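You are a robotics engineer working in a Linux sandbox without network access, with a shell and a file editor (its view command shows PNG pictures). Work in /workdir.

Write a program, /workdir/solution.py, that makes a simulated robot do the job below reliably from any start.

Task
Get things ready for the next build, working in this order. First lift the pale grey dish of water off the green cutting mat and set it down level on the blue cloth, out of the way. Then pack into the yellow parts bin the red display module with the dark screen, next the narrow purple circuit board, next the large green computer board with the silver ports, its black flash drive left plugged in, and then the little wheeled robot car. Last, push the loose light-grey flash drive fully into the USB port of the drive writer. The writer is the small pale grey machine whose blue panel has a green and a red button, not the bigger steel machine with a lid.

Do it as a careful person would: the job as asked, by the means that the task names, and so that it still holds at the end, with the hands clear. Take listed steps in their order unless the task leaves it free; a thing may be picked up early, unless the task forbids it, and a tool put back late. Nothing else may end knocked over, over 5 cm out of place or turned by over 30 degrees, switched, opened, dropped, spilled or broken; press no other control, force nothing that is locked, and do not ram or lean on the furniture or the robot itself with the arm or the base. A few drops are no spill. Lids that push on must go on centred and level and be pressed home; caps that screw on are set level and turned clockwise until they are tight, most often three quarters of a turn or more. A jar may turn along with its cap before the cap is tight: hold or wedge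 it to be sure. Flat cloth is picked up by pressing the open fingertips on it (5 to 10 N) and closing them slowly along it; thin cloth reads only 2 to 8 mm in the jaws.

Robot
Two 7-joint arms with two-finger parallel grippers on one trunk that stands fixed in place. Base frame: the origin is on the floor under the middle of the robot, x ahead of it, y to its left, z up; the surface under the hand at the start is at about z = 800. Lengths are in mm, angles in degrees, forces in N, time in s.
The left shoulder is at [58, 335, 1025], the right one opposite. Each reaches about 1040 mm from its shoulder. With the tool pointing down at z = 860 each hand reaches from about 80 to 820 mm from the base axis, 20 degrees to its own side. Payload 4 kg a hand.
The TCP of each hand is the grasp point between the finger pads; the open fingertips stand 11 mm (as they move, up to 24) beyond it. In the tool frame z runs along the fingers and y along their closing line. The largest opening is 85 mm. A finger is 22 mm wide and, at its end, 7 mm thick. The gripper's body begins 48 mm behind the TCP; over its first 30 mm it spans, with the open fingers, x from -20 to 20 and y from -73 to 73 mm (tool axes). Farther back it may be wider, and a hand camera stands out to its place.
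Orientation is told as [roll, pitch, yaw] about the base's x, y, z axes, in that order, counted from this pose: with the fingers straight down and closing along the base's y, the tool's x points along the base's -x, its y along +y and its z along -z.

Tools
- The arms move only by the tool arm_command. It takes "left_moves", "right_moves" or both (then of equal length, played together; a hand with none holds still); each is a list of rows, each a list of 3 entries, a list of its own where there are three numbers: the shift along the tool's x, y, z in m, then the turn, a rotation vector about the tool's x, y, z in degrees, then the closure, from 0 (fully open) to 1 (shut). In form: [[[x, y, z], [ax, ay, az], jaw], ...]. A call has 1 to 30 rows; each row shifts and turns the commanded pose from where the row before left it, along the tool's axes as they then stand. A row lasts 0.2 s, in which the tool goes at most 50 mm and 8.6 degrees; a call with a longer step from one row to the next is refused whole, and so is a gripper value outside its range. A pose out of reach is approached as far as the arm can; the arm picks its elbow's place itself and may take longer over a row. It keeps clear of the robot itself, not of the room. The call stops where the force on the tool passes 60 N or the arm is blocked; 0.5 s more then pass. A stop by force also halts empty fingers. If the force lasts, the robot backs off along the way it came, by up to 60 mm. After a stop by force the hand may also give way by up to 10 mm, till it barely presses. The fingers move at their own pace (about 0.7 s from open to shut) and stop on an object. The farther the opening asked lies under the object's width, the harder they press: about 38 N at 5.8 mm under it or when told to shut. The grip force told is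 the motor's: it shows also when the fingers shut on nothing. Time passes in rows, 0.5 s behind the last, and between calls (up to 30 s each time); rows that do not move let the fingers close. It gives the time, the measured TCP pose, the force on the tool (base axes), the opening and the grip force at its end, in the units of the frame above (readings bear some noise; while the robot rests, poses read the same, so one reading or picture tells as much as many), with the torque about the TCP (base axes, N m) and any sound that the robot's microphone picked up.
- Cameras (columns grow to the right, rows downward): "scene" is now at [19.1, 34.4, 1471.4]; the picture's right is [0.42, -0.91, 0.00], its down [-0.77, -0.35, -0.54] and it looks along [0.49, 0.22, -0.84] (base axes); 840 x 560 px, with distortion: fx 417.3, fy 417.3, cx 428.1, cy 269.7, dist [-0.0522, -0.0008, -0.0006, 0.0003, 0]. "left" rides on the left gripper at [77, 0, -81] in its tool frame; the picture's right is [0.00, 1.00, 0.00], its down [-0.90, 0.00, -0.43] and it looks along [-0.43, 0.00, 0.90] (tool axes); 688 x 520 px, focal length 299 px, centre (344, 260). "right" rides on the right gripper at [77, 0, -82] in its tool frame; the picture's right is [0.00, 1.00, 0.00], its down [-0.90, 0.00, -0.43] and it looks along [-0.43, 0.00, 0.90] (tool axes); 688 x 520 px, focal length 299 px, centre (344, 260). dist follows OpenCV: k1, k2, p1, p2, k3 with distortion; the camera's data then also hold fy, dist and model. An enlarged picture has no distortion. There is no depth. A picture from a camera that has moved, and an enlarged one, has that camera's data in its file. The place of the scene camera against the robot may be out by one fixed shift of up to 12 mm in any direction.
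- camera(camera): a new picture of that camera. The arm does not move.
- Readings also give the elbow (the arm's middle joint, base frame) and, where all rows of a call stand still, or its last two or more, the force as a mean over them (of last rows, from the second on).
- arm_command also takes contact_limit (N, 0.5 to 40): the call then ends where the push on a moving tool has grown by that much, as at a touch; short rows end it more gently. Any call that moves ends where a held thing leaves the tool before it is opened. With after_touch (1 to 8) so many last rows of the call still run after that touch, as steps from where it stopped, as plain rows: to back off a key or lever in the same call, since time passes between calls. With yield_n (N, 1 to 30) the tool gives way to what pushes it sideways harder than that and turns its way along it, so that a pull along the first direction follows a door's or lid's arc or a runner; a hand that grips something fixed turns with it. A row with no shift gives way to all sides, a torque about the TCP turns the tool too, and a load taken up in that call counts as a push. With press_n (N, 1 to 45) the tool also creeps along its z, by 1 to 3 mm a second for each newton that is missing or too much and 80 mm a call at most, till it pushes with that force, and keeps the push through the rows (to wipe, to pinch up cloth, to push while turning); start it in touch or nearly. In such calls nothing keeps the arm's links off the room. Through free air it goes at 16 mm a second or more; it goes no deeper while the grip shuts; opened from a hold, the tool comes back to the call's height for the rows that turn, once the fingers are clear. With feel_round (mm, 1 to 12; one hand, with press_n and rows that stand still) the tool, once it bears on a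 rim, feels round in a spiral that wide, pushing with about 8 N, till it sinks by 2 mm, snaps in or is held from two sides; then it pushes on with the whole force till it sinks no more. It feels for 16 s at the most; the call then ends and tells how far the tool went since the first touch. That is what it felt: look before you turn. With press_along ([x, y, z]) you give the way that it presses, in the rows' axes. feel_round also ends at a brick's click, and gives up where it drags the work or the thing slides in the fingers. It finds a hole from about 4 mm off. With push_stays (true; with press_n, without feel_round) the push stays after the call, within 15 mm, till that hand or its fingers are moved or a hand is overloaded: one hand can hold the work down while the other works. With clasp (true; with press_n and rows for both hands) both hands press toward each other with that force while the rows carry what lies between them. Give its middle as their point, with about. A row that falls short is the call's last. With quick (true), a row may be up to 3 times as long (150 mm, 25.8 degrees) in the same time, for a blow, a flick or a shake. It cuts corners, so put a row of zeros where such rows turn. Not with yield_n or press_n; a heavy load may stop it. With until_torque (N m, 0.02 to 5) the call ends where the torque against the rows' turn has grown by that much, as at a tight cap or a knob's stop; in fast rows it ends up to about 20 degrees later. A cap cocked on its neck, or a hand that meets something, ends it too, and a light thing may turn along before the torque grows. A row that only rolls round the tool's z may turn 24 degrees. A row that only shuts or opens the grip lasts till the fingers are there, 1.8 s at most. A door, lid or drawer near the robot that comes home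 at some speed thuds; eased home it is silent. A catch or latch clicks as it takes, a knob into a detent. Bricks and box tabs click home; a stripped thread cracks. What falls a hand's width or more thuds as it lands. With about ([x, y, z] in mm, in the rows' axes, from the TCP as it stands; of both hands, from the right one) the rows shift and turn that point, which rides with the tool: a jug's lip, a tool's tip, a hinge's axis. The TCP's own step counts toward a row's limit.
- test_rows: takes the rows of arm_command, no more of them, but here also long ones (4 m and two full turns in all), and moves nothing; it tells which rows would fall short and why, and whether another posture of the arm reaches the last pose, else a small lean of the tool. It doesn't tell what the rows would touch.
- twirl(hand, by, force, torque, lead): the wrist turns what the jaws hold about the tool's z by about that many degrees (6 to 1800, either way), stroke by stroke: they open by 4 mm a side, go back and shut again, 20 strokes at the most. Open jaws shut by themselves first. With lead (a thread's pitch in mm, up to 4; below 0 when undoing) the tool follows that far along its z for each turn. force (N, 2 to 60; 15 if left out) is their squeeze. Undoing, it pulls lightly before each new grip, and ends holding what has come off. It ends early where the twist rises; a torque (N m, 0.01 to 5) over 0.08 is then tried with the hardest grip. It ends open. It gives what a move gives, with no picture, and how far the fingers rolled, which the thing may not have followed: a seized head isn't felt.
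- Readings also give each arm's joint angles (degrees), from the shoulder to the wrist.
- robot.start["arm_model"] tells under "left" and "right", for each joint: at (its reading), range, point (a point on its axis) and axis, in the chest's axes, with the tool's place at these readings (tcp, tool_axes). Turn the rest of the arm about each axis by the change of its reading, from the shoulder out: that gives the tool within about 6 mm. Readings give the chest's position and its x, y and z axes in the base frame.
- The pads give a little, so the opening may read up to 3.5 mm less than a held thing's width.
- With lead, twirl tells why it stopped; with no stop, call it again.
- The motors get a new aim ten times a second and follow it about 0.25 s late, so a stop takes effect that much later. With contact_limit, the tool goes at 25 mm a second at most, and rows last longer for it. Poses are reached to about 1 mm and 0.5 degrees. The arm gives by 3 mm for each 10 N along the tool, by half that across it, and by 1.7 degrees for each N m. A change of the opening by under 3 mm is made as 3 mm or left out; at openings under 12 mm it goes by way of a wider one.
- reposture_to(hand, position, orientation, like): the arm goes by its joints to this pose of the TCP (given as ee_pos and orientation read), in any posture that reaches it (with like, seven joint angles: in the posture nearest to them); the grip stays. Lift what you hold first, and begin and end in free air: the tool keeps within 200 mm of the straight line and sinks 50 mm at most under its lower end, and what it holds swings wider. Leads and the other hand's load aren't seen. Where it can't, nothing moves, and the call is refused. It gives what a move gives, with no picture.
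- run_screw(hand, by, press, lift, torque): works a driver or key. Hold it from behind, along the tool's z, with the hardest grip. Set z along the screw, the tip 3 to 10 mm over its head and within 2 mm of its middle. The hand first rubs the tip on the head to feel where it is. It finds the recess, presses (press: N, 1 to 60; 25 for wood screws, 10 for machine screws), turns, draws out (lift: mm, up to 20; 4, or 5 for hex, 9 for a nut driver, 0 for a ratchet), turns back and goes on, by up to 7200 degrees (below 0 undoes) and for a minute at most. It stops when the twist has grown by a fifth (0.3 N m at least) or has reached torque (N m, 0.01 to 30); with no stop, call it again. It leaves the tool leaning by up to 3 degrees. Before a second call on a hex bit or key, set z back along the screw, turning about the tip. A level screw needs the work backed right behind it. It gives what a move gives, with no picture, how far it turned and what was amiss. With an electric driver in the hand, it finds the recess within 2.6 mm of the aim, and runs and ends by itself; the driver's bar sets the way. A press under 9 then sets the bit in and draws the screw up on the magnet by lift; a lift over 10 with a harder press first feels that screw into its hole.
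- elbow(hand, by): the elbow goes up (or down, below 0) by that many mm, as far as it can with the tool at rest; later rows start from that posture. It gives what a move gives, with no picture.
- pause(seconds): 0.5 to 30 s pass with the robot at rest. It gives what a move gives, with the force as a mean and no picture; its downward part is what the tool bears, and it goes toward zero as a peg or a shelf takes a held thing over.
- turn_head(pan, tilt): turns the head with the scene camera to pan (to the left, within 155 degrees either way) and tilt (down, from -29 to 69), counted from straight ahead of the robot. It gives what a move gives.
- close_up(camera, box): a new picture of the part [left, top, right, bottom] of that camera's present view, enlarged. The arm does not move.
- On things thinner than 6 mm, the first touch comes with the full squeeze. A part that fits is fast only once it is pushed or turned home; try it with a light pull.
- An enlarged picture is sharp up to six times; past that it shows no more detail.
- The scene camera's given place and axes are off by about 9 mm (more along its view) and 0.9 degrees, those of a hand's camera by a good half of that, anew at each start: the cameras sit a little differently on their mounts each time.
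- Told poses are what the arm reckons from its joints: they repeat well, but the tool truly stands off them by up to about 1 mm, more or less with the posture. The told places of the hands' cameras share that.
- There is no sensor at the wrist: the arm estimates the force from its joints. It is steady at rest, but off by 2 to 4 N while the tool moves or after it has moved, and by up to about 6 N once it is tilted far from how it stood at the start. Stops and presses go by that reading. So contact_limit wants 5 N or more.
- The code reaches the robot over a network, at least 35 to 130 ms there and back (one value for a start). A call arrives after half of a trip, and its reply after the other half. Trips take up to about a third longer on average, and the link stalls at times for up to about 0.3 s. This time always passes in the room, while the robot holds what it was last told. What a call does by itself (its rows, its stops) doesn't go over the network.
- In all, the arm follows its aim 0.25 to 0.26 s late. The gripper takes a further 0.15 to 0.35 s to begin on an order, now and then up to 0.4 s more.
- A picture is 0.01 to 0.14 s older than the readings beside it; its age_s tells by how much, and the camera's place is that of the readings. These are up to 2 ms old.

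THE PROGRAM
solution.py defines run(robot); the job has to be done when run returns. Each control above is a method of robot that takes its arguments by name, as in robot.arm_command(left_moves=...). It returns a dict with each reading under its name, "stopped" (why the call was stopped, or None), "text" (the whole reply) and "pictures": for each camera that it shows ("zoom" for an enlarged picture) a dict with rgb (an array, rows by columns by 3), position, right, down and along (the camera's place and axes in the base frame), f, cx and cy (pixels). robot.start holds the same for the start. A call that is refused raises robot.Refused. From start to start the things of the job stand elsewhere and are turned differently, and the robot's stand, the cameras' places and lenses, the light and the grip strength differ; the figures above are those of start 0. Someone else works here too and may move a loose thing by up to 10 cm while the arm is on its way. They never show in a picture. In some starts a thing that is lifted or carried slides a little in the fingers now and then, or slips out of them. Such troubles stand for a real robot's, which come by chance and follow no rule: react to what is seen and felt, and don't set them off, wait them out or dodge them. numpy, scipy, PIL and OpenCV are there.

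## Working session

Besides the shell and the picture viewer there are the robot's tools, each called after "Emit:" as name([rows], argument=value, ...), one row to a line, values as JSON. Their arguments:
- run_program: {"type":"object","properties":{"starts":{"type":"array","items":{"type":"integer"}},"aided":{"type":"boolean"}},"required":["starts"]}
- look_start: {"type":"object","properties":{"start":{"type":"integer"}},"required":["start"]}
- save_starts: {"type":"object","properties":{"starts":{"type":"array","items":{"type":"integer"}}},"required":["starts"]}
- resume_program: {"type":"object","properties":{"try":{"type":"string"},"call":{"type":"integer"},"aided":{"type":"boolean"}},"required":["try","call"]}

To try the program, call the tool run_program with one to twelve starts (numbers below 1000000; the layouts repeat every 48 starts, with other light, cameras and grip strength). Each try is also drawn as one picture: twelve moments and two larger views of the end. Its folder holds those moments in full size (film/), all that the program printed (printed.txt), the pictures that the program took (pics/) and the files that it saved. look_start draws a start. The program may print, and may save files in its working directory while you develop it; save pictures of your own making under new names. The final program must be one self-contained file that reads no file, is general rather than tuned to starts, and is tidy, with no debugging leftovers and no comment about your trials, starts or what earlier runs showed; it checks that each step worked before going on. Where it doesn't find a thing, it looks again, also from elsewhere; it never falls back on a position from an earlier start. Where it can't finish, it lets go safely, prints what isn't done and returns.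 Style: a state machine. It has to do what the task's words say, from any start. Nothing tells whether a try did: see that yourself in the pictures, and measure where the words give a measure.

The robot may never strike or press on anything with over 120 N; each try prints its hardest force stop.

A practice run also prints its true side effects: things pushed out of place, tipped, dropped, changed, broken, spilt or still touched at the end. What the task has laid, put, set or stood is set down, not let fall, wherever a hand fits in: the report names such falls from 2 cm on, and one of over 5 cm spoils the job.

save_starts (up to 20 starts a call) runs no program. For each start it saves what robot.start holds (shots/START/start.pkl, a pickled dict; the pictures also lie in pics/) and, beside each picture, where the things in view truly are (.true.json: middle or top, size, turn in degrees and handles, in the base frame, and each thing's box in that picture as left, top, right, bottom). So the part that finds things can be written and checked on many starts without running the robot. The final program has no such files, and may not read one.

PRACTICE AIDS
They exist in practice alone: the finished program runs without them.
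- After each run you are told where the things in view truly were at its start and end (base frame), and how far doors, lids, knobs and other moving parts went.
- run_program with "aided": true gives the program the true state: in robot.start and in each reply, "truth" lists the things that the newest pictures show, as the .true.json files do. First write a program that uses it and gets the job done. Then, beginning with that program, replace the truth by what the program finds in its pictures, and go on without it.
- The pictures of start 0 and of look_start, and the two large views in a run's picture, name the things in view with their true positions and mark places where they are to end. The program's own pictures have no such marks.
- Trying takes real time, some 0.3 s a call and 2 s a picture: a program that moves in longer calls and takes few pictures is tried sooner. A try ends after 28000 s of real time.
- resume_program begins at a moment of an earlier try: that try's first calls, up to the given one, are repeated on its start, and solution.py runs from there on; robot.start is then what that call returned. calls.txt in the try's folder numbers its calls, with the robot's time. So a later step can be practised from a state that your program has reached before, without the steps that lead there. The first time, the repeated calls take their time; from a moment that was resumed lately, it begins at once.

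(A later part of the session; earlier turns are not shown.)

```bash
cd /workdir; cat src/a_base.py src/b_arm.py
```

```text
import collections
import functools
import itertools
import types

import cv2
import numpy as np
from scipy.optimize import least_squares
from scipy.spatial.transform import Rotation

BENCH = 800.0
UP = np.array([0.0, 0.0, 1.0])
FINGERS_DOWN = np.diag([-1.0, 1.0, -1.0])


class Trouble(Exception):
    """A step did not go as planned; the state machine decides what comes next."""


# ---------------------------------------------------------------- poses (4 x 4 matrices)

def pose(position=(0, 0, 0), axes=np.eye(3)):
    result = np.eye(4)
    result[:3, :3] = axes
    result[:3, 3] = position
    return result


def turn(vector):
    """Rotation matrix of a rotation vector in degrees."""
    return Rotation.from_rotvec(vector, degrees=True).as_matrix()


def turn_between(a, b):
    """Rotation vector in degrees, in a's own axes, that leads from pose a to pose b."""
    return Rotation.from_matrix(a[:3, :3].T @ b[:3, :3]).as_rotvec(degrees=True)


def upright(x, y, z, yaw):
    return pose((x, y, z), turn((0, 0, yaw)))


def heading(p):
    return np.degrees(np.arctan2(p[1, 0], p[0, 0]))


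def apply(p, points):
    return np.asarray(points, float) @ p[:3, :3].T + p[:3, 3]


def inverse(p):
    return pose(-p[:3, :3].T @ p[:3, 3], p[:3, :3].T)


def shifted(p, offset):
    """The pose moved along the base axes."""
    return pose(p[:3, 3] + offset, p[:3, :3])


def nudged(p, delta):
    """The pose moved along and turned about its own axes by a six-vector."""
    return p @ pose(delta[:3], turn(delta[3:]))


def distance(a, b):
    return np.linalg.norm(a[:3, 3] - b[:3, 3])


def angle(a, b):
    return np.linalg.norm(turn_between(a, b))


def unit(vector):
    return vector / np.linalg.norm(vector, axis=-1, keepdims=True)


def tool_axes(yaw, lean=0.0, toward=0.0):
    """Fingers down, turned by yaw, then leaned so that they point toward a compass direction."""
    hinge = np.array([np.sin(np.radians(toward)), -np.cos(np.radians(toward)), 0.0])
    return turn(lean * hinge) @ turn((0, 0, yaw)) @ FINGERS_DOWN


def blend(a, b, step, step_deg):
    """Evenly spaced poses on the straight way from a (left out) to b."""
    rotation = turn_between(a, b)
    count = int(max(1, np.ceil(distance(a, b) / step), np.ceil(np.linalg.norm(rotation) / step_deg)))
    return [pose(a[:3, 3] + t * (b[:3, 3] - a[:3, 3]), a[:3, :3] @ turn(t * rotation))
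            for t in np.arange(1, count + 1) / count]


# ---------------------------------------------------------------- pictures

class View:
    """One picture with its camera; `correction` mends the camera's told pose."""

    def __init__(self, picture, correction=np.eye(4)):
        self.rgb = np.asarray(picture["rgb"])
        axes = np.column_stack([picture["right"], picture["down"], picture["along"]])
        self.told = pose(picture["position"], Rotation.from_matrix(axes).as_matrix())
        self.pose = self.told @ correction
        self.focal = np.array([picture["f"], picture.get("fy", picture["f"])])
        self.centre = np.array([picture["cx"], picture["cy"]]) - 0.5
        self.dist = np.array(picture.get("dist", np.zeros(5)), float)
        self.screens = []

    def tones(self):
        return tones(cv2.GaussianBlur(self.rgb, (0, 0), 0.6))

    def project(self, points):
        local = apply(inverse(self.pose), points)
        depth = np.maximum(local[..., 2], 1e-3)
        x, y = np.clip(local[..., 0] / depth, -2, 2), np.clip(local[..., 1] / depth, -2, 2)
        k1, k2, p1, p2, k3 = self.dist
        r = x * x + y * y
        radial = 1 + r * (k1 + r * (k2 + r * k3))
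        bent = np.stack([x * radial + 2 * p1 * x * y + p2 * (r + 2 * x * x),
                         y * radial + p1 * (r + 2 * y * y) + 2 * p2 * x * y], axis=-1)
        return bent * self.focal + self.centre

    def rays(self, pixels):
        flat = (np.asarray(pixels, float).reshape(-1, 1, 2) - self.centre) / self.focal
        flat = cv2.undistortPoints(flat, np.eye(3), self.dist).reshape(-1, 2)
        return unit(np.column_stack([flat, np.ones(len(flat))])) @ self.pose[:3, :3].T

    def at_height(self, pixels, z):
        """Where the rays through these pixels meet the level plane at height z."""
        rays = self.rays(pixels)
        return self.pose[:3, 3] + rays * ((z - self.pose[2, 3]) / np.minimum(rays[:, 2:], -1e-3))

    def holds(self, pixels, margin=1):
        size = np.array(self.rgb.shape[1::-1])
        return np.all((pixels >= margin) & (pixels <= size - 1 - margin), axis=-1)

    def shows(self, points):
        """Which points are in the picture and not behind one of the blocks listed as screens."""
        seen = self.holds(self.project(points), 3)
        for block in self.screens:
            seen &= ~block.crossed(self.pose[:3, 3], points)
        return seen

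    def flatten(self, frame, half, scale):
        """The picture laid onto the x-y plane of a frame (columns along x, rows along y)."""
        xs, ys = (np.arange(-h, h + 1e-6, 1 / scale) for h in np.broadcast_to(half, 2))
        grid = np.stack([*np.meshgrid(xs, ys), np.zeros((len(ys), len(xs)))], axis=-1)
        pixels = self.project(apply(frame, grid)).astype(np.float32)
        source = self.rgb
        surplus = self.focal[0] / distance(self.pose, frame) / scale
        if surplus > 1.5:
            source = cv2.GaussianBlur(source, (0, 0), 0.4 * surplus)
        flat = cv2.remap(source, pixels[..., 0], pixels[..., 1], cv2.INTER_LINEAR)
        return flat, self.holds(pixels)


def crossing(origins, rays, seen):
    """Least-squares meeting points of rays (views x points x 3), and each ray's miss as seen from 250 mm."""
    across = (np.eye(3) - rays[..., :, None] * rays[..., None, :]) * seen[..., None, None]
    pull = np.einsum("vpij,vj->pi", across, origins)
    points = np.linalg.solve(across.sum(axis=0) + 1e-9 * np.eye(3), pull[..., None])[..., 0]
    return points, 250 * np.einsum("vpij,vpj->vpi", across, unit(points - origins[:, None]))


def shared_marks(views, frame, half=230, scale=1.2):
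    """Rays, in each camera's own axes, to marks on the bench that several views show."""
    sift = cv2.SIFT_create(1500, contrastThreshold=0.015)
    found = []
    for view in views:
        flat, inside = view.flatten(frame, half, scale)
        inside = cv2.erode(inside.astype(np.uint8), np.ones((15, 15), np.uint8))
        keys, codes = sift.detectAndCompute(cv2.cvtColor(flat, cv2.COLOR_RGB2GRAY), inside)
        if len(keys) < 20:
            raise Trouble("a picture shows too little of the bench")
        found.append((np.array([key.pt for key in keys]) / scale - half, codes))
    first, first_codes = found[0]
    rays = np.zeros((len(views), len(first), 3))
    seen = np.zeros((len(views), len(first)), bool)
    for k, (view, (places, codes)) in enumerate(zip(views, found)):
        unlike = np.sqrt(np.maximum((first_codes ** 2).sum(1)[:, None] + (codes ** 2).sum(1)
                                    - 2 * first_codes @ codes.T, 0))
        unlike[np.linalg.norm(first[:, None] - places, axis=2) > 45] = 1e4
        best = np.argsort(unlike, axis=1)[:, :2]
        nearest, second = np.take_along_axis(unlike, best, axis=1).T
        seen[k] = nearest < np.minimum(0.72 * second, 300)
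        points = apply(frame, np.column_stack([places[best[:, 0]], np.zeros(len(first))]))
        rays[k] = unit(apply(inverse(view.pose), points))
    keep = seen.sum(axis=0) >= min(3, len(views))
    return rays[:, keep], seen[:, keep]


def calibrate(views, overview, frame):
    """Corrections of the hand camera's and the head camera's mounts under which all their views agree."""
    rays, seen = shared_marks([*views, overview], frame)

    def misses(delta):
        cameras = np.array([nudged(view.told, delta[:6]) for view in views] + [nudged(overview.told, delta[6:])])
        world = np.einsum("vij,vpj->vpi", cameras[:, :3, :3], rays)
        return crossing(cameras[:, :3, 3], world, seen)[1]

    delta = np.zeros(12)
    firmness = np.repeat([0.05, 0.5, 0.03, 0.4], 3)
    for limit in (5.0, 2.5, 1.5):
        if seen.shape[1] < 25 or seen[-1].sum() < 8:
            raise Trouble("too few marks to calibrate the cameras")
        delta = least_squares(lambda d: np.r_[misses(d)[seen].ravel(), d * firmness],
                              delta, loss="soft_l1", f_scale=limit / 4).x
        good = np.linalg.norm(misses(delta), axis=2).max(axis=0) < limit
        rays, seen = rays[:, good], seen[:, good]
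    return nudged(np.eye(4), delta[:6]), nudged(np.eye(4), delta[6:])

# ---------------------------------------------------------------- the arm's kinematics

class Chain:
    """Joint model of one arm, used to foresee reach, joint limits and where the links go."""

    def __init__(self, model, chest):
        self.at = np.array(model["at"])
        self.limits = np.array(model["range"])
        self.points = apply(chest, model["point"])
        self.axes = unit(np.array(model["axis"]) @ chest[:3, :3].T)
        axes = Rotation.from_matrix(np.array(model["tool_axes"]).T).as_matrix()
        self.tool = chest @ pose(model["tcp"], axes)
        self.shoulder = self.points[1]
        self.hand_length = np.linalg.norm(self.points[5] - self.tool[:3, 3])
        self.span = np.linalg.norm(np.diff(self.points[1:6:2], axis=0), axis=1).sum()

    def forward(self, joints):
        """Tool pose, and a point on and the direction of each joint axis."""
        moved, points, axes = np.eye(4), [], []
        for point, axis, spin in zip(self.points, self.axes, turn(self.axes * (joints - self.at)[:, None])):
            points.append(apply(moved, point))
            axes.append(moved[:3, :3] @ axis)
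            moved = moved @ pose(point - spin @ point, spin)
        return moved @ self.tool, np.array(points), np.array(axes)

    def track(self, joints, target, rounds=2, raise_elbow=0.0, drift=np.zeros(7)):
        """Smallest joint change that brings the tool to a nearby target; the last two arguments swing the elbow."""
        for _ in range(rounds):
            tool, points, axes = self.forward(joints)
            jacobian = np.vstack([np.cross(axes, tool[:3, 3] - points).T / 300, axes.T])
            error = np.r_[(target[:3, 3] - tool[:3, 3]) / 300,
                          tool[:3, :3] @ np.radians(turn_between(tool, target))]
            solver = jacobian.T @ np.linalg.inv(jacobian @ jacobian.T + 2e-4 * np.eye(6))
            wish = drift + np.r_[np.cross(axes[:3], points[3] - points[:3])[:, 2], np.zeros(4)] * raise_elbow / 400
            change = solver @ error + wish - solver @ jacobian @ wish
            joints = joints + np.degrees(change / max(1.0, np.abs(change).max() / 0.5))
        return joints

    def slack(self, target):
        """How many mm the arm is short of being stretched out, with the tool at this pose."""
        wrist = target[:3, 3] - self.hand_length * target[:3, 2]
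        return self.span - np.linalg.norm(wrist - self.shoulder)

    def leeway(self, joints):
        """Degrees to the nearest joint limit; the elbow's stretch is judged by slack instead."""
        room = np.minimum(joints - self.limits[:, 0], self.limits[:, 1] - joints)
        room[[0, 2, 4, 6]] -= 12
        room[3] = self.limits[3, 1] - joints[3]
        return room.min()

    def posture(self, target):
        """Joint angles for a tool pose with the elbow up, or None where there are none."""
        if self.slack(target) < 4:
            return None
        joints = self.track(np.array([0.0, 35, 0, 70, 0, 70, 0]), target, 12)
        joints = self.track(self.track(joints, target, 12, raise_elbow=0.8), target)
        options = []
        for flip_shoulder, flip_wrist in itertools.product((0, 1), repeat=2):
            option = joints + 180 * np.array([flip_shoulder, 0, flip_shoulder, 0, flip_wrist, 0, flip_wrist])
            option[[1, 5]] *= [1 - 2 * flip_shoulder, 1 - 2 * flip_wrist]
            options.append((option + 180) % 360 - 180)
        joints = max(options, key=lambda q: 3 * min(self.leeway(q), 15) - 0.1 * np.abs(q[[0, 2, 4]]).sum())
        for _ in range(10):
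            if abs(joints[6]) > 158:
                joints = self.track(self.track(joints, target, 1, drift=-0.3 * np.sign(joints) * np.eye(7)[6]), target)
        tool = self.forward(joints)[0]
        reached = distance(tool, target) < 3 and angle(tool, target) < 1
        return joints if reached and self.leeway(joints) > 0 else None


# ---------------------------------------------------------------- the robot

class Link:
    """The robot, and the newest readings it gave."""

    def __init__(self, robot):
        self.robot = robot
        self.start = robot.start
        self.readings = dict(robot.start)
        self.sounds = []

    def call(self, name, **arguments):
        try:
            reply = getattr(self.robot, name)(**arguments)
        except self.robot.Refused as refusal:
            raise Trouble(f"{name} was refused: {refusal}") from refusal
        self.readings.update(reply)
        self.sounds += [line for line in reply["text"].splitlines() if line.startswith("heard")]
        return reply


class Camera:
    def __init__(self, link, name):
        self.link, self.name = link, name
        self.correction = np.eye(4)
        self.last = View(link.start["pictures"][name])

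    def picture(self):
        self.last = View(self.link.call("camera", camera=self.name)["pictures"][self.name], self.correction)
        return self.last

    def close_up(self, points):
        """An enlarged picture of the part of the view that holds these points."""
        size = np.array(self.last.rgb.shape[1::-1])
        pixels = self.last.project(points)
        low, high = np.clip(pixels.min(axis=0), 0, size), np.clip(pixels.max(axis=0), 0, size)
        half = size / 2 * np.clip(((high - low) / size).max(), 1 / 6, 0.95)
        middle = np.clip((low + high) / 2, half, size - half)
        box = [int(round(v)) for v in (*(middle - half), *(middle + half))]
        return View(self.link.call("close_up", camera=self.name, box=box)["pictures"]["zoom"], self.correction)


class Arm:
    def __init__(self, link, side):
        self.link, self.side = link, side
        self.sign = 1 if side == "left" else -1
        chest = pose(link.readings["chest position"], np.array(link.readings["chest axes"]).T)
        self.chain = Chain(link.readings["arm_model"][side], chest)
        self.camera = Camera(link, side)
        self.mount = inverse(self.pose) @ self.camera.last.told
        self.closure = 0.0

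    def read(self, name):
        return np.array(self.link.readings[f"{self.side}_{name}"], float)

    @property
    def pose(self):
        axes = Rotation.from_euler("xyz", self.read("orientation"), degrees=True).as_matrix()
        return pose(self.read("ee_pos"), axes @ FINGERS_DOWN)

    @property
    def joints(self):
        return self.read("joint angles")

    @property
    def width(self):
        return float(self.read("gripper_width"))

    def send(self, rows, **options):
        """Play rows of (shift in mm, turn in degrees); tells why they were stopped, if they were."""
        rows = [[[float(v) / 1000 for v in shift], [float(v) for v in spin], self.closure] for shift, spin in rows]
        for first in range(0, len(rows), 30):
            reply = self.link.call("arm_command", **{f"{self.side}_moves": rows[first:first + 30]}, **options)
            if reply["stopped"]:
                return reply["stopped"]
        return None

    def follow(self, poses, rest=2, **options):
        rows = [(apply(inverse(a), b[:3, 3]), turn_between(a, b)) for a, b in zip([self.pose, *poses], poses)]
        return self.send(rows + [(np.zeros(3), np.zeros(3))] * rest, **options)

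    def line(self, target, step=40, step_deg=8, **options):
        return self.follow(blend(self.pose, target, step, step_deg), **options)

    def set_width(self, width):
        self.closure = float(np.clip(1 - width / 85, 0, 1))
        self.follow([], rest=4)
        return self.width

    def reposture(self, target, joints):
        orientation = Rotation.from_matrix(target[:3, :3] @ FINGERS_DOWN).as_euler("xyz", degrees=True)
        return self.link.call("reposture_to", hand=self.side, position=target[:3, 3].tolist(),
                              orientation=orientation.tolist(), like=joints.tolist())["stopped"]

    def bulk(self):
        """Blocks round the hand and the links, for the other arm to keep clear of."""
        points = self.chain.forward(self.joints)[1][[1, 3, 5]]
        blocks = [Block(self.pose, (-20, 20), (-73, 73), (-100, 24)), Block(self.pose, (-53, 96), (-48, 48), (-320, -83))]
        for start, end in zip(points, points[1:]):
            axes = Rotation.align_vectors([end - start], [UP])[0].as_matrix()
            blocks.append(Block(pose(start, axes), (0, 0), (0, 0), (-40, np.linalg.norm(end - start) + 40), rounding=52))
        return blocks

    def facing(self, point, axes, span):
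        """The tool pose with these axes whose camera looks straight at a point from a distance."""
        return pose(point - axes @ apply(self.mount, (0, 0, span)), axes)

    def close_up(self, points):
        self.camera.last.pose = self.pose @ self.mount @ self.camera.correction
        return self.camera.close_up(points)
```

```bash
cd /workdir; cat src/c_space.py src/d_sight.py
```

```text
# ---------------------------------------------------------------- free space

class Block:
    """A box given by its bounds in a frame; `rounding` widens it like a cylinder about its z."""

    def __init__(self, frame, xs, ys, zs, rounding=0.0):
        bounds = np.sort([xs, ys, zs], axis=1)
        self.pose = frame @ pose(bounds.mean(axis=1))
        self.half = np.diff(bounds, axis=1)[:, 0] / 2
        self.rounding = rounding

    def gaps(self, points):
        """Signed distances of points from the block."""
        out = np.abs(apply(inverse(self.pose), points)) - self.half
        level = np.linalg.norm(np.maximum(out[..., :2], 0), axis=-1) + np.minimum(out[..., :2].max(axis=-1), 0)
        level, tall = level - self.rounding, out[..., 2]
        return np.hypot(np.maximum(level, 0), np.maximum(tall, 0)) + np.minimum(np.maximum(level, tall), 0)

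    def crossed(self, origin, points):
        """Which of the straight lines from the origin to the points pass through the block."""
        start = apply(inverse(self.pose), origin)
        way = apply(inverse(self.pose), points) - start
        half = self.half + [self.rounding + 1, self.rounding + 1, 1]
        bounds = np.sort([(side * half - start) / np.where(way == 0, 1e-9, way) for side in (-1, 1)], axis=0)
        return np.maximum(bounds[0].max(axis=1), 0) < np.minimum(bounds[1].min(axis=1), 1)

    def outline(self, spacing):
        """Points along the block's edges."""
        if self.rounding:
            around = np.linspace(0, 2 * np.pi, 16, endpoint=False)
            heights = np.linspace(-self.half[2], self.half[2], int(self.half[2] / spacing) + 2)
            return apply(self.pose, [(self.rounding * np.cos(a), self.rounding * np.sin(a), z)
                                     for a in around for z in heights])
        points = []
        for axis in range(3):
            ticks = [(-h, h) for h in self.half]
            ticks[axis] = np.linspace(-self.half[axis], self.half[axis], int(2 * self.half[axis] / spacing) + 2)
            points.extend(itertools.product(*ticks))
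        return apply(self.pose, np.unique(points, axis=0))


def fingertip(width):
    """How far the fingertips stand beyond the TCP at an opening."""
    return float(np.interp(width, [0, 17, 34, 59, 72, 85], [24, 23.8, 22.7, 18.8, 15.5, 11]))


def hand_blocks(width, frame=np.eye(4)):
    """The gripper with its cameras, at an opening; the two pads come first."""
    tip, inner = fingertip(width), width / 2
    blocks = [Block(frame, (-11, 11), (s * inner, s * (inner + 7)), (tip - 38, tip)) for s in (1, -1)]
    for s in (1, -1):
        low, high = np.array([s * (inner + 24), tip - 55]), np.array([s * (56 + 0.05 * width), -64 - 0.32 * width])
        link = frame @ pose((0, *low), turn((np.degrees(np.arctan2(low[0] - high[0], high[1] - low[1])), 0, 0)))
        blocks += [Block(frame, (-9, 9), (s * (inner + 7), s * (inner + 13)), (tip - 46, tip - 6)),
                   Block(frame, (-19, 19), (s * inner, s * (inner + 22)), (tip - 75, tip - 44)),
                   Block(link, (-14, 14), (-6, 6), (-6, np.linalg.norm(high - low) + 6))]
    camera = frame @ pose((77, 0, -84), turn((0, -25.5, 0)))
    return blocks + [Block(frame, (-20, 20), (-42, 42), (-105, -50)),
                     Block(frame, (-53, -30), (-15, 15), (-122, -83)),
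                     Block(camera, (-13, 13), (-14, 14), (-29, -4)),
                     Block(frame, (37, 70), (-6, 6), (-128, -103)),
                     Block(frame, (30, 78), (-48, 48), (-168, -136)),
                     Block(frame, (0, 0), (0, 0), (-250, -100), rounding=38)]


def outline(blocks, spacing):
    return np.vstack([block.outline(spacing) for block in blocks])


def gap(blocks, points):
    return min((block.gaps(points).min() for block in blocks), default=np.inf)


class Pilot:
    """Takes one arm from pose to pose by routes that were checked against the room."""

    LINK_RADIUS = 52

    def __init__(self, arm, room):
        self.arm, self.room = arm, room
        self.load = np.zeros((0, 3))
        self.keep_level = False

    def body(self, width=None):
        """Points on the hand with its load, or on the bare hand at another opening."""
        if width:
            return outline(hand_blocks(width), 25)
        return np.vstack([self.body(self.arm.width + 1), self.load])

    def clearance(self, joints, body, blocks):
        tool, points, _ = self.arm.chain.forward(joints)
        links = np.vstack([np.linspace(points[3], points[5], 8), np.linspace(points[5], points[6], 4)[1:-1]])
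        return min(gap(blocks, apply(tool, body)), gap(blocks, links) - self.LINK_RADIUS)

    def rehearse(self, joints, poses, body=None, blocks=(), margin=0.0):
        """The joints at the end of these poses, or None where the arm would fall short or come too near."""
        chain = self.arm.chain
        least = min(-3.0, chain.leeway(joints) - 1)
        for target in poses:
            joints = chain.track(joints, target, 3)
            tool = chain.forward(joints)[0]
            if distance(tool, target) > 4 or angle(tool, target) > 2 or chain.leeway(joints) < least:
                return None
            if blocks and self.clearance(joints, body, blocks) < margin:
                return None
        return joints

    def stage(self, axes):
        """A pose with these axes in the open, in front of the arm's shoulder."""
        wrist = np.array([330.0, self.arm.sign * 300, 1100 - 260 * min(axes[2, 2], 0)])
        return pose(wrist + self.arm.chain.hand_length * axes[:, 2], axes)

    def detours(self, start, goal):
        """Pairs of poses over the start and the goal, ever higher and nearer to the shoulder."""
        yield start, goal
        top = max(start[2, 3], goal[2, 3])
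        for back, rise in ((0, 0), (0, 50), (60, 30), (60, 100), (0, 130), (130, 60), (130, 160), (220, 100), (220, 180)):
            yield [shifted(p, (top + rise - p[2, 3]) * UP + back * np.clip(p[0, 3] / 300 - 1, 0, 1)
                           * unit((self.arm.chain.shoulder - p[:3, 3]) * [1, 1, 0])) for p in (start, goal)]

    def routes(self, start, goal, postures):
        """Lists of waypoints, the plainest first; the middle part is straight in space or in the joints."""
        for over in self.detours(start, goal):
            yield [start, *over, goal]
            if angle(start, goal) > 30:
                ends = [self.rehearse(q, blend(p, o, 40, 8)) for q, p, o in zip(postures, (start, goal), over)]
                if ends[0] is not None and ends[1] is not None:
                    swing = [self.arm.chain.forward(q)[0] for q in np.linspace(*ends, 8)[1:-1]]
                    yield [start, over[0], *swing, over[1], goal]
        for rise in (40, 120):
            yield [start, shifted(start, rise * UP), self.stage(start[:3, :3]), self.stage(goal[:3, :3]),
                   shifted(goal, rise * UP), goal]

    def route(self, joints, start, goal, step=40, step_deg=8):
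        """Row poses of a clear way from start to goal and the joints at its end, or None."""
        body, blocks = self.body(), self.room.obstacles(self.arm)
        final = self.arm.chain.posture(goal)
        if final is None:
            return None
        margin = min(18, min(self.clearance(q, body, blocks) for q in (joints, final)) - 2)
        for waypoints in self.routes(start, goal, (joints, final)):
            poses = [p for a, b in zip(waypoints, waypoints[1:]) if a is not b for p in blend(a, b, step, step_deg)]
            end = self.rehearse(joints, poses, body, blocks, margin)
            if end is not None:
                return poses, end
        return None

    def travel(self, goal, step=40, step_deg=8):
        """Follow a clear route to the goal; tells whether there was one."""
        arm = self.arm
        way = self.route(arm.joints, arm.pose, goal, step, step_deg)
        stopped = way and arm.follow(way[0])
        if stopped:
            raise Trouble(f"the {arm.side} arm was stopped on its way: {stopped}")
        return way is not None

    def unwind(self):
        """Go into the open and there, by the joints, into the arm's plainest posture."""
        arm = self.arm
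        if not any(self.travel(self.stage(turn((0, 0, yaw)) @ arm.pose[:3, :3])) for yaw in (0, 45, -45, 90, -90)):
            raise Trouble(f"the {arm.side} arm finds no way into the open")
        home = self.stage(tool_axes(180))
        if arm.reposture(home, arm.chain.posture(home)):
            raise Trouble(f"the {arm.side} arm cannot change its posture")

    def go(self, goal, step=40, step_deg=8):
        arm, unwound = self.arm, self.keep_level
        for _ in range(4):
            if self.travel(goal, step, step_deg):
                if distance(arm.pose, goal) < 4 and angle(arm.pose, goal) < 2:
                    return
            elif not unwound:
                self.unwind()
                unwound = True
        raise Trouble(f"the {arm.side} arm finds no clear way")

    def usable(self, target, margin=12, width=None, alone=False):
        """Whether the arm can stand at a pose; alone, the other arm is taken to be out of the way."""
        joints = self.arm.chain.posture(target)
        blocks = self.room.obstacles(None if alone else self.arm)
        return joints is not None and self.clearance(joints, self.body(width), blocks) >= margin

    def park(self):
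        """Wait beside the head camera's view, in a plain posture."""
        arm = self.arm
        place = pose((270, arm.sign * 540, 1090), tool_axes(180))
        if distance(arm.pose, place) > 5 or angle(arm.pose, place) > 3:
            self.go(place)
        plain = arm.chain.posture(place)
        if np.abs(arm.joints - plain).max() > 70:
            arm.reposture(place, plain)



# ---------------------------------------------------------------- finding known shapes in pictures

SLIDING = (99, 99, 0.2, 0.1, 0.1, 99)


class Face:
    """A level, rounded rectangle of one colour, as the top of a part that stands on the thing."""

    def __init__(self, xs, ys, z, colour, radius=0.0, corners=None, edges=True):
        self.z, self.colour, self.edges = z, colour, edges
        if corners is None:
            arc = np.radians(np.linspace(0, 90, 6 if radius else 1))
            pivots = [(xs[1] - radius, ys[1] - radius), (xs[0] + radius, ys[1] - radius),
                      (xs[0] + radius, ys[0] + radius), (xs[1] - radius, ys[0] + radius)]
            corners = [(x + radius * np.cos(a), y + radius * np.sin(a))
                       for k, (x, y) in enumerate(pivots) for a in arc + k * np.pi / 2]
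        self.corners = np.array(corners, float)

    def border(self, spacing):
        """Evenly spaced points round the face, and the border's direction at each."""
        loop = np.vstack([self.corners, self.corners[:1]])
        run = np.r_[0, np.cumsum(np.linalg.norm(np.diff(loop, axis=0), axis=1))]
        count = max(8, int(run[-1] / spacing))
        marks = (np.arange(count) + 0.5) * run[-1] / count
        behind, points, ahead = (np.column_stack([np.interp(marks + d, run, loop[:, 0]),
                                                  np.interp(marks + d, run, loop[:, 1]), np.full(count, self.z)])
                                 for d in (-0.05, 0, 0.05))
        return points, unit(ahead - behind)


def disc(x, y, radius, z, colour):
    return Face((x - radius, x + radius), (y - radius, y + radius), z, colour, radius)


def sample(image, pixels):
    pixels = np.ascontiguousarray(pixels, np.float32).reshape(len(pixels), -1, 2)
    return cv2.remap(image, pixels[..., 0], pixels[..., 1], cv2.INTER_LINEAR, borderMode=cv2.BORDER_REPLICATE)


def tones(rgb):
    """Colour values on a scale on which an edge counts alike in light and in shade."""
    return 40 * np.log(np.asarray(rgb, np.float32) + 30)


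def edge_field(image):
    """Edge directions as doubled-angle vectors, of length near one wherever there is a clear edge."""
    smooth = cv2.GaussianBlur(tones(image), (0, 0), 0.9)
    gx, gy = (cv2.Sobel(smooth, -1, *order, scale=1 / 8) for order in ((1, 0), (0, 1)))
    xx, yy, xy = (gx * gx).sum(axis=2), (gy * gy).sum(axis=2), (gx * gy).sum(axis=2)
    return np.dstack([xx - yy, 2 * xy]) / (xx + yy + 9)[..., None]


class Shape:
    """How a thing looks from above: faces in its own frame, whose origin is the middle of its underside."""

    def __init__(self, faces, grain, slope=0.0, lines=()):
        self.grain, self.slope = grain, slope
        self.radius = max(np.linalg.norm(face.corners, axis=1).max() for face in faces)
        size = int(4 * self.radius) + 9
        self.owner = np.full((size, size), -1, np.int32)
        for k, face in enumerate(faces):
            cv2.fillPoly(self.owner, [np.round(16 * (2 * face.corners + size // 2)).astype(np.int32)], k, shift=4)
        self.tops = np.array([face.z for face in faces] + [-99.0])
        borders = [face.border(1.5 * grain) for face in faces if face.edges]
        for start, end in np.array(lines, float).reshape(-1, 2, 3):
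            points = np.linspace(start, end, int(np.linalg.norm(end - start) / grain / 1.5) + 2)
            borders.append((points, np.tile(unit(end - start), (len(points), 1))))
        self.points, self.tangents = (self.tilted(np.vstack(part)) for part in zip(*borders))
        ticks = np.arange(-self.radius, self.radius, 2.3 * grain)
        grid = np.array(list(itertools.product(ticks, ticks)))
        owners = self.owner_at(grid)
        inside = np.array([k >= 0 and faces[k].colour is not None for k in owners])
        self.spots = self.tilted(np.column_stack([grid, self.tops[owners]])[inside])
        self.colours = np.array([faces[k].colour for k in owners[inside]], float)
        self.weights = np.bincount(owners[inside])[owners[inside]] ** -0.6
        self.level = np.median(self.points[:, 2])

    def tilted(self, points):
        return points + self.slope * points[:, :1] * UP

    def owner_at(self, points):
        size = len(self.owner)
        cells = np.clip(np.round(2 * points[..., :2] + size // 2).astype(int), 0, size - 1)
        return self.owner[cells[..., 1], cells[..., 0]]

    def exposed(self, points, eye):
        """Which points no higher part of the thing hides from an eye in the thing's frame."""
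        way = points[:, None] + unit(eye - points)[:, None] * np.geomspace(2, 120, 14)[:, None]
        return np.all(self.tops[self.owner_at(way)] + self.slope * way[..., 0] < way[..., 2] + 0.3, axis=1)

    def shown(self, points, view, place):
        return self.exposed(points, apply(inverse(place), view.pose[:3, 3])) & view.shows(apply(place, points))

    def likeness(self, view, place):
        """From 0 to 1, how well the colours in the picture suit the thing at this pose."""
        seen = self.shown(self.spots, view, place)
        if seen.sum() < 0.1 * len(seen):
            return 0.0
        found = sample(view.rgb, view.project(apply(place, self.spots[seen])))[:, 0]
        off = np.log(found + 12.0) - np.log(self.colours[seen] + 12)
        light = off.mean(axis=1)
        tint = np.linalg.norm(off - light[:, None], axis=1)
        light -= np.clip(np.median(light), -0.6, 0.5)
        return np.average(np.exp(-(tint / 0.3) ** 2 - (light / 0.7) ** 2), weights=self.weights[seen])

    def guesses(self, view, frame, half, turns=180, count=40):
        """Poses in the plane of a frame at which the picture's edges run like the thing's, with a rating."""
        margin = self.radius + 20 * self.grain
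        half = self.grain * np.ceil((np.broadcast_to(half, 2) + margin) / self.grain)
        flat, inside = view.flatten(frame @ pose((0, 0, self.level)), half, 1 / self.grain)
        field = edge_field(flat) * cv2.erode(inside.astype(np.uint8), np.ones((5, 5), np.uint8))[..., None]
        middle = int(margin / self.grain) - 1
        step = np.degrees(1.8 * self.grain / self.radius)
        best, best_yaw = -1.0, 0.0
        for yaw in np.linspace(-turns, turns, int(2 * turns / step) + 2):
            eye = apply(inverse(frame @ upright(0, 0, 0, yaw)), view.pose[:3, 3])
            seen = self.exposed(self.points, eye)
            points, spin = self.points[seen], turn((0, 0, yaw))
            points = points + (self.level - points[:, 2:]) * (eye - points) / (eye[2] - points[:, 2:])
            cells = np.clip(np.round(points @ spin.T / self.grain).astype(int) + middle, 0, 2 * middle)
            along = self.tangents[seen] @ spin.T
            stencil = np.zeros((2 * middle + 1, 2 * middle + 1, 2), np.float32)
            np.add.at(stencil, (cells[:, 1], cells[:, 0]),
                      np.column_stack([along[:, 1] ** 2 - along[:, 0] ** 2, -2 * along[:, 0] * along[:, 1]]))
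            score = cv2.matchTemplate(field, stencil / len(points), cv2.TM_CCORR)
            best, best_yaw = np.maximum(score, best), np.where(score > best, yaw, best_yaw)
        rows, columns = np.nonzero(best == cv2.dilate(best, np.ones((5, 5), np.uint8)))
        found = []
        for k in np.argsort(-best[rows, columns])[:count]:
            x, y = (np.array([columns[k], rows[k]]) + middle) * self.grain - half
            for flip in (0, 180) if turns == 180 else (0,):
                place = frame @ upright(x, y, 0, best_yaw[rows[k], columns[k]] + flip)
                found.append((best[rows[k], columns[k]] * self.likeness(view, place), place))
        return [place for _, place in sorted(found, key=lambda pair: -pair[0])]

    def edges_near(self, view, place, reach):
        """For the thing's visible border points: the nearest clear edge across each, in pixels."""
        seen = self.shown(self.points, view, place)
        points = apply(place, self.points[seen])
        pixels = view.project(points)
        along = unit(view.project(points + 0.1 * self.tangents[seen] @ place[:3, :3].T) - pixels)
        across = along[:, ::-1] * [1, -1]
        scale = view.focal[0] / distance(view.pose, place)
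        reach = max(1.5, reach * scale)
        offsets = np.linspace(-reach, reach, 25)
        width = max(0.7, 0.12 * self.grain * scale, reach / 8)
        profiles = [sum(sample(view.tones, (pixels + side * along)[:, None] + (offsets + d)[:, None] * across[:, None])
                        for side in np.array([-0.5, 0, 0.5]) * self.grain * scale) / 3 for d in (width, -width)]
        strength = np.linalg.norm(profiles[0] - profiles[1], axis=2)
        peaks = (strength[:, 1:-1] >= strength[:, :-2]) & (strength[:, 1:-1] > strength[:, 2:])
        pick = 1 + np.argmax(peaks * strength[:, 1:-1] * np.exp(-(offsets[1:-1] / reach) ** 2), axis=1)
        before, top, after = (strength[np.arange(len(pick)), pick + d] for d in (-1, 0, 1))
        offset = offsets[pick] + (reach / 24) * np.clip((after - before) / (2 * top - before - after + 1e-6), -1, 1)
        weight = peaks.any(axis=1) * top ** 2 / (top ** 2 + 25)
        return self.points[seen], pixels + offset[:, None] * across, across / scale, weight, offset / scale

    def fit(self, views, place, play=(99, 99, 3, 0.3, 0.3, 99), pivot=None, reaches=(2.5, 1.5, 1.0, 0.7)):
        """The pose nearby that suits the edges best; `play` is how far it may shift and turn in the pivot's axes."""
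        pivot = place if pivot is None else pivot
        mount, delta = inverse(pivot) @ place, np.zeros(6)
        for reach in self.grain * np.array(reaches):
            found = [(view, *self.edges_near(view, place, reach)) for view in views
                     if self.shown(self.points, view, place).sum() > 8]
            for _ in range(3):
                normal, pull = np.diag(1 / np.square(play)), -delta / np.square(play)
                for view, points, pixels, across, weight, _ in found:
                    misses = np.array([((view.project(apply(nudged(pivot, delta + d) @ mount, points)) - pixels) * across).sum(1)
                                       for d in np.vstack([np.zeros(6), 0.01 * np.eye(6)])])
                    slopes = (misses[1:] - misses[0]) / 0.01
                    trust = weight / (1 + (misses[0] / (0.35 * reach)) ** 2) / self.grain ** 2
                    normal, pull = normal + (slopes * trust) @ slopes.T, pull - (slopes * trust) @ misses[0]
                delta = delta + np.linalg.solve(normal, pull)
            place = nudged(pivot, delta) @ mount
        return place

    def rating(self, view, place):
        """From 0 to 1, how well edges and colours together bear the pose out."""
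        if self.shown(self.points, view, place).sum() < 0.2 * len(self.points):
            return 0.0
        *_, weight, offset = self.edges_near(view, place, 1.5 * self.grain)
        blur = np.hypot(0.5 * self.grain, 0.7 * distance(view.pose, place) / view.focal[0])
        return (weight * np.exp(-(offset / blur) ** 2)).mean() * np.sqrt(self.likeness(view, place))

    def find(self, view, frame, half, turns=180, **fitting):
        """The best pose within `half` of the frame's origin, and its rating."""
        places = [self.fit([view], place, **fitting) for place in [frame, *self.guesses(view, frame, half, turns)[:4]]]
        return max(((place, self.rating(view, place)) for place in places), key=lambda pair: pair[1])
```

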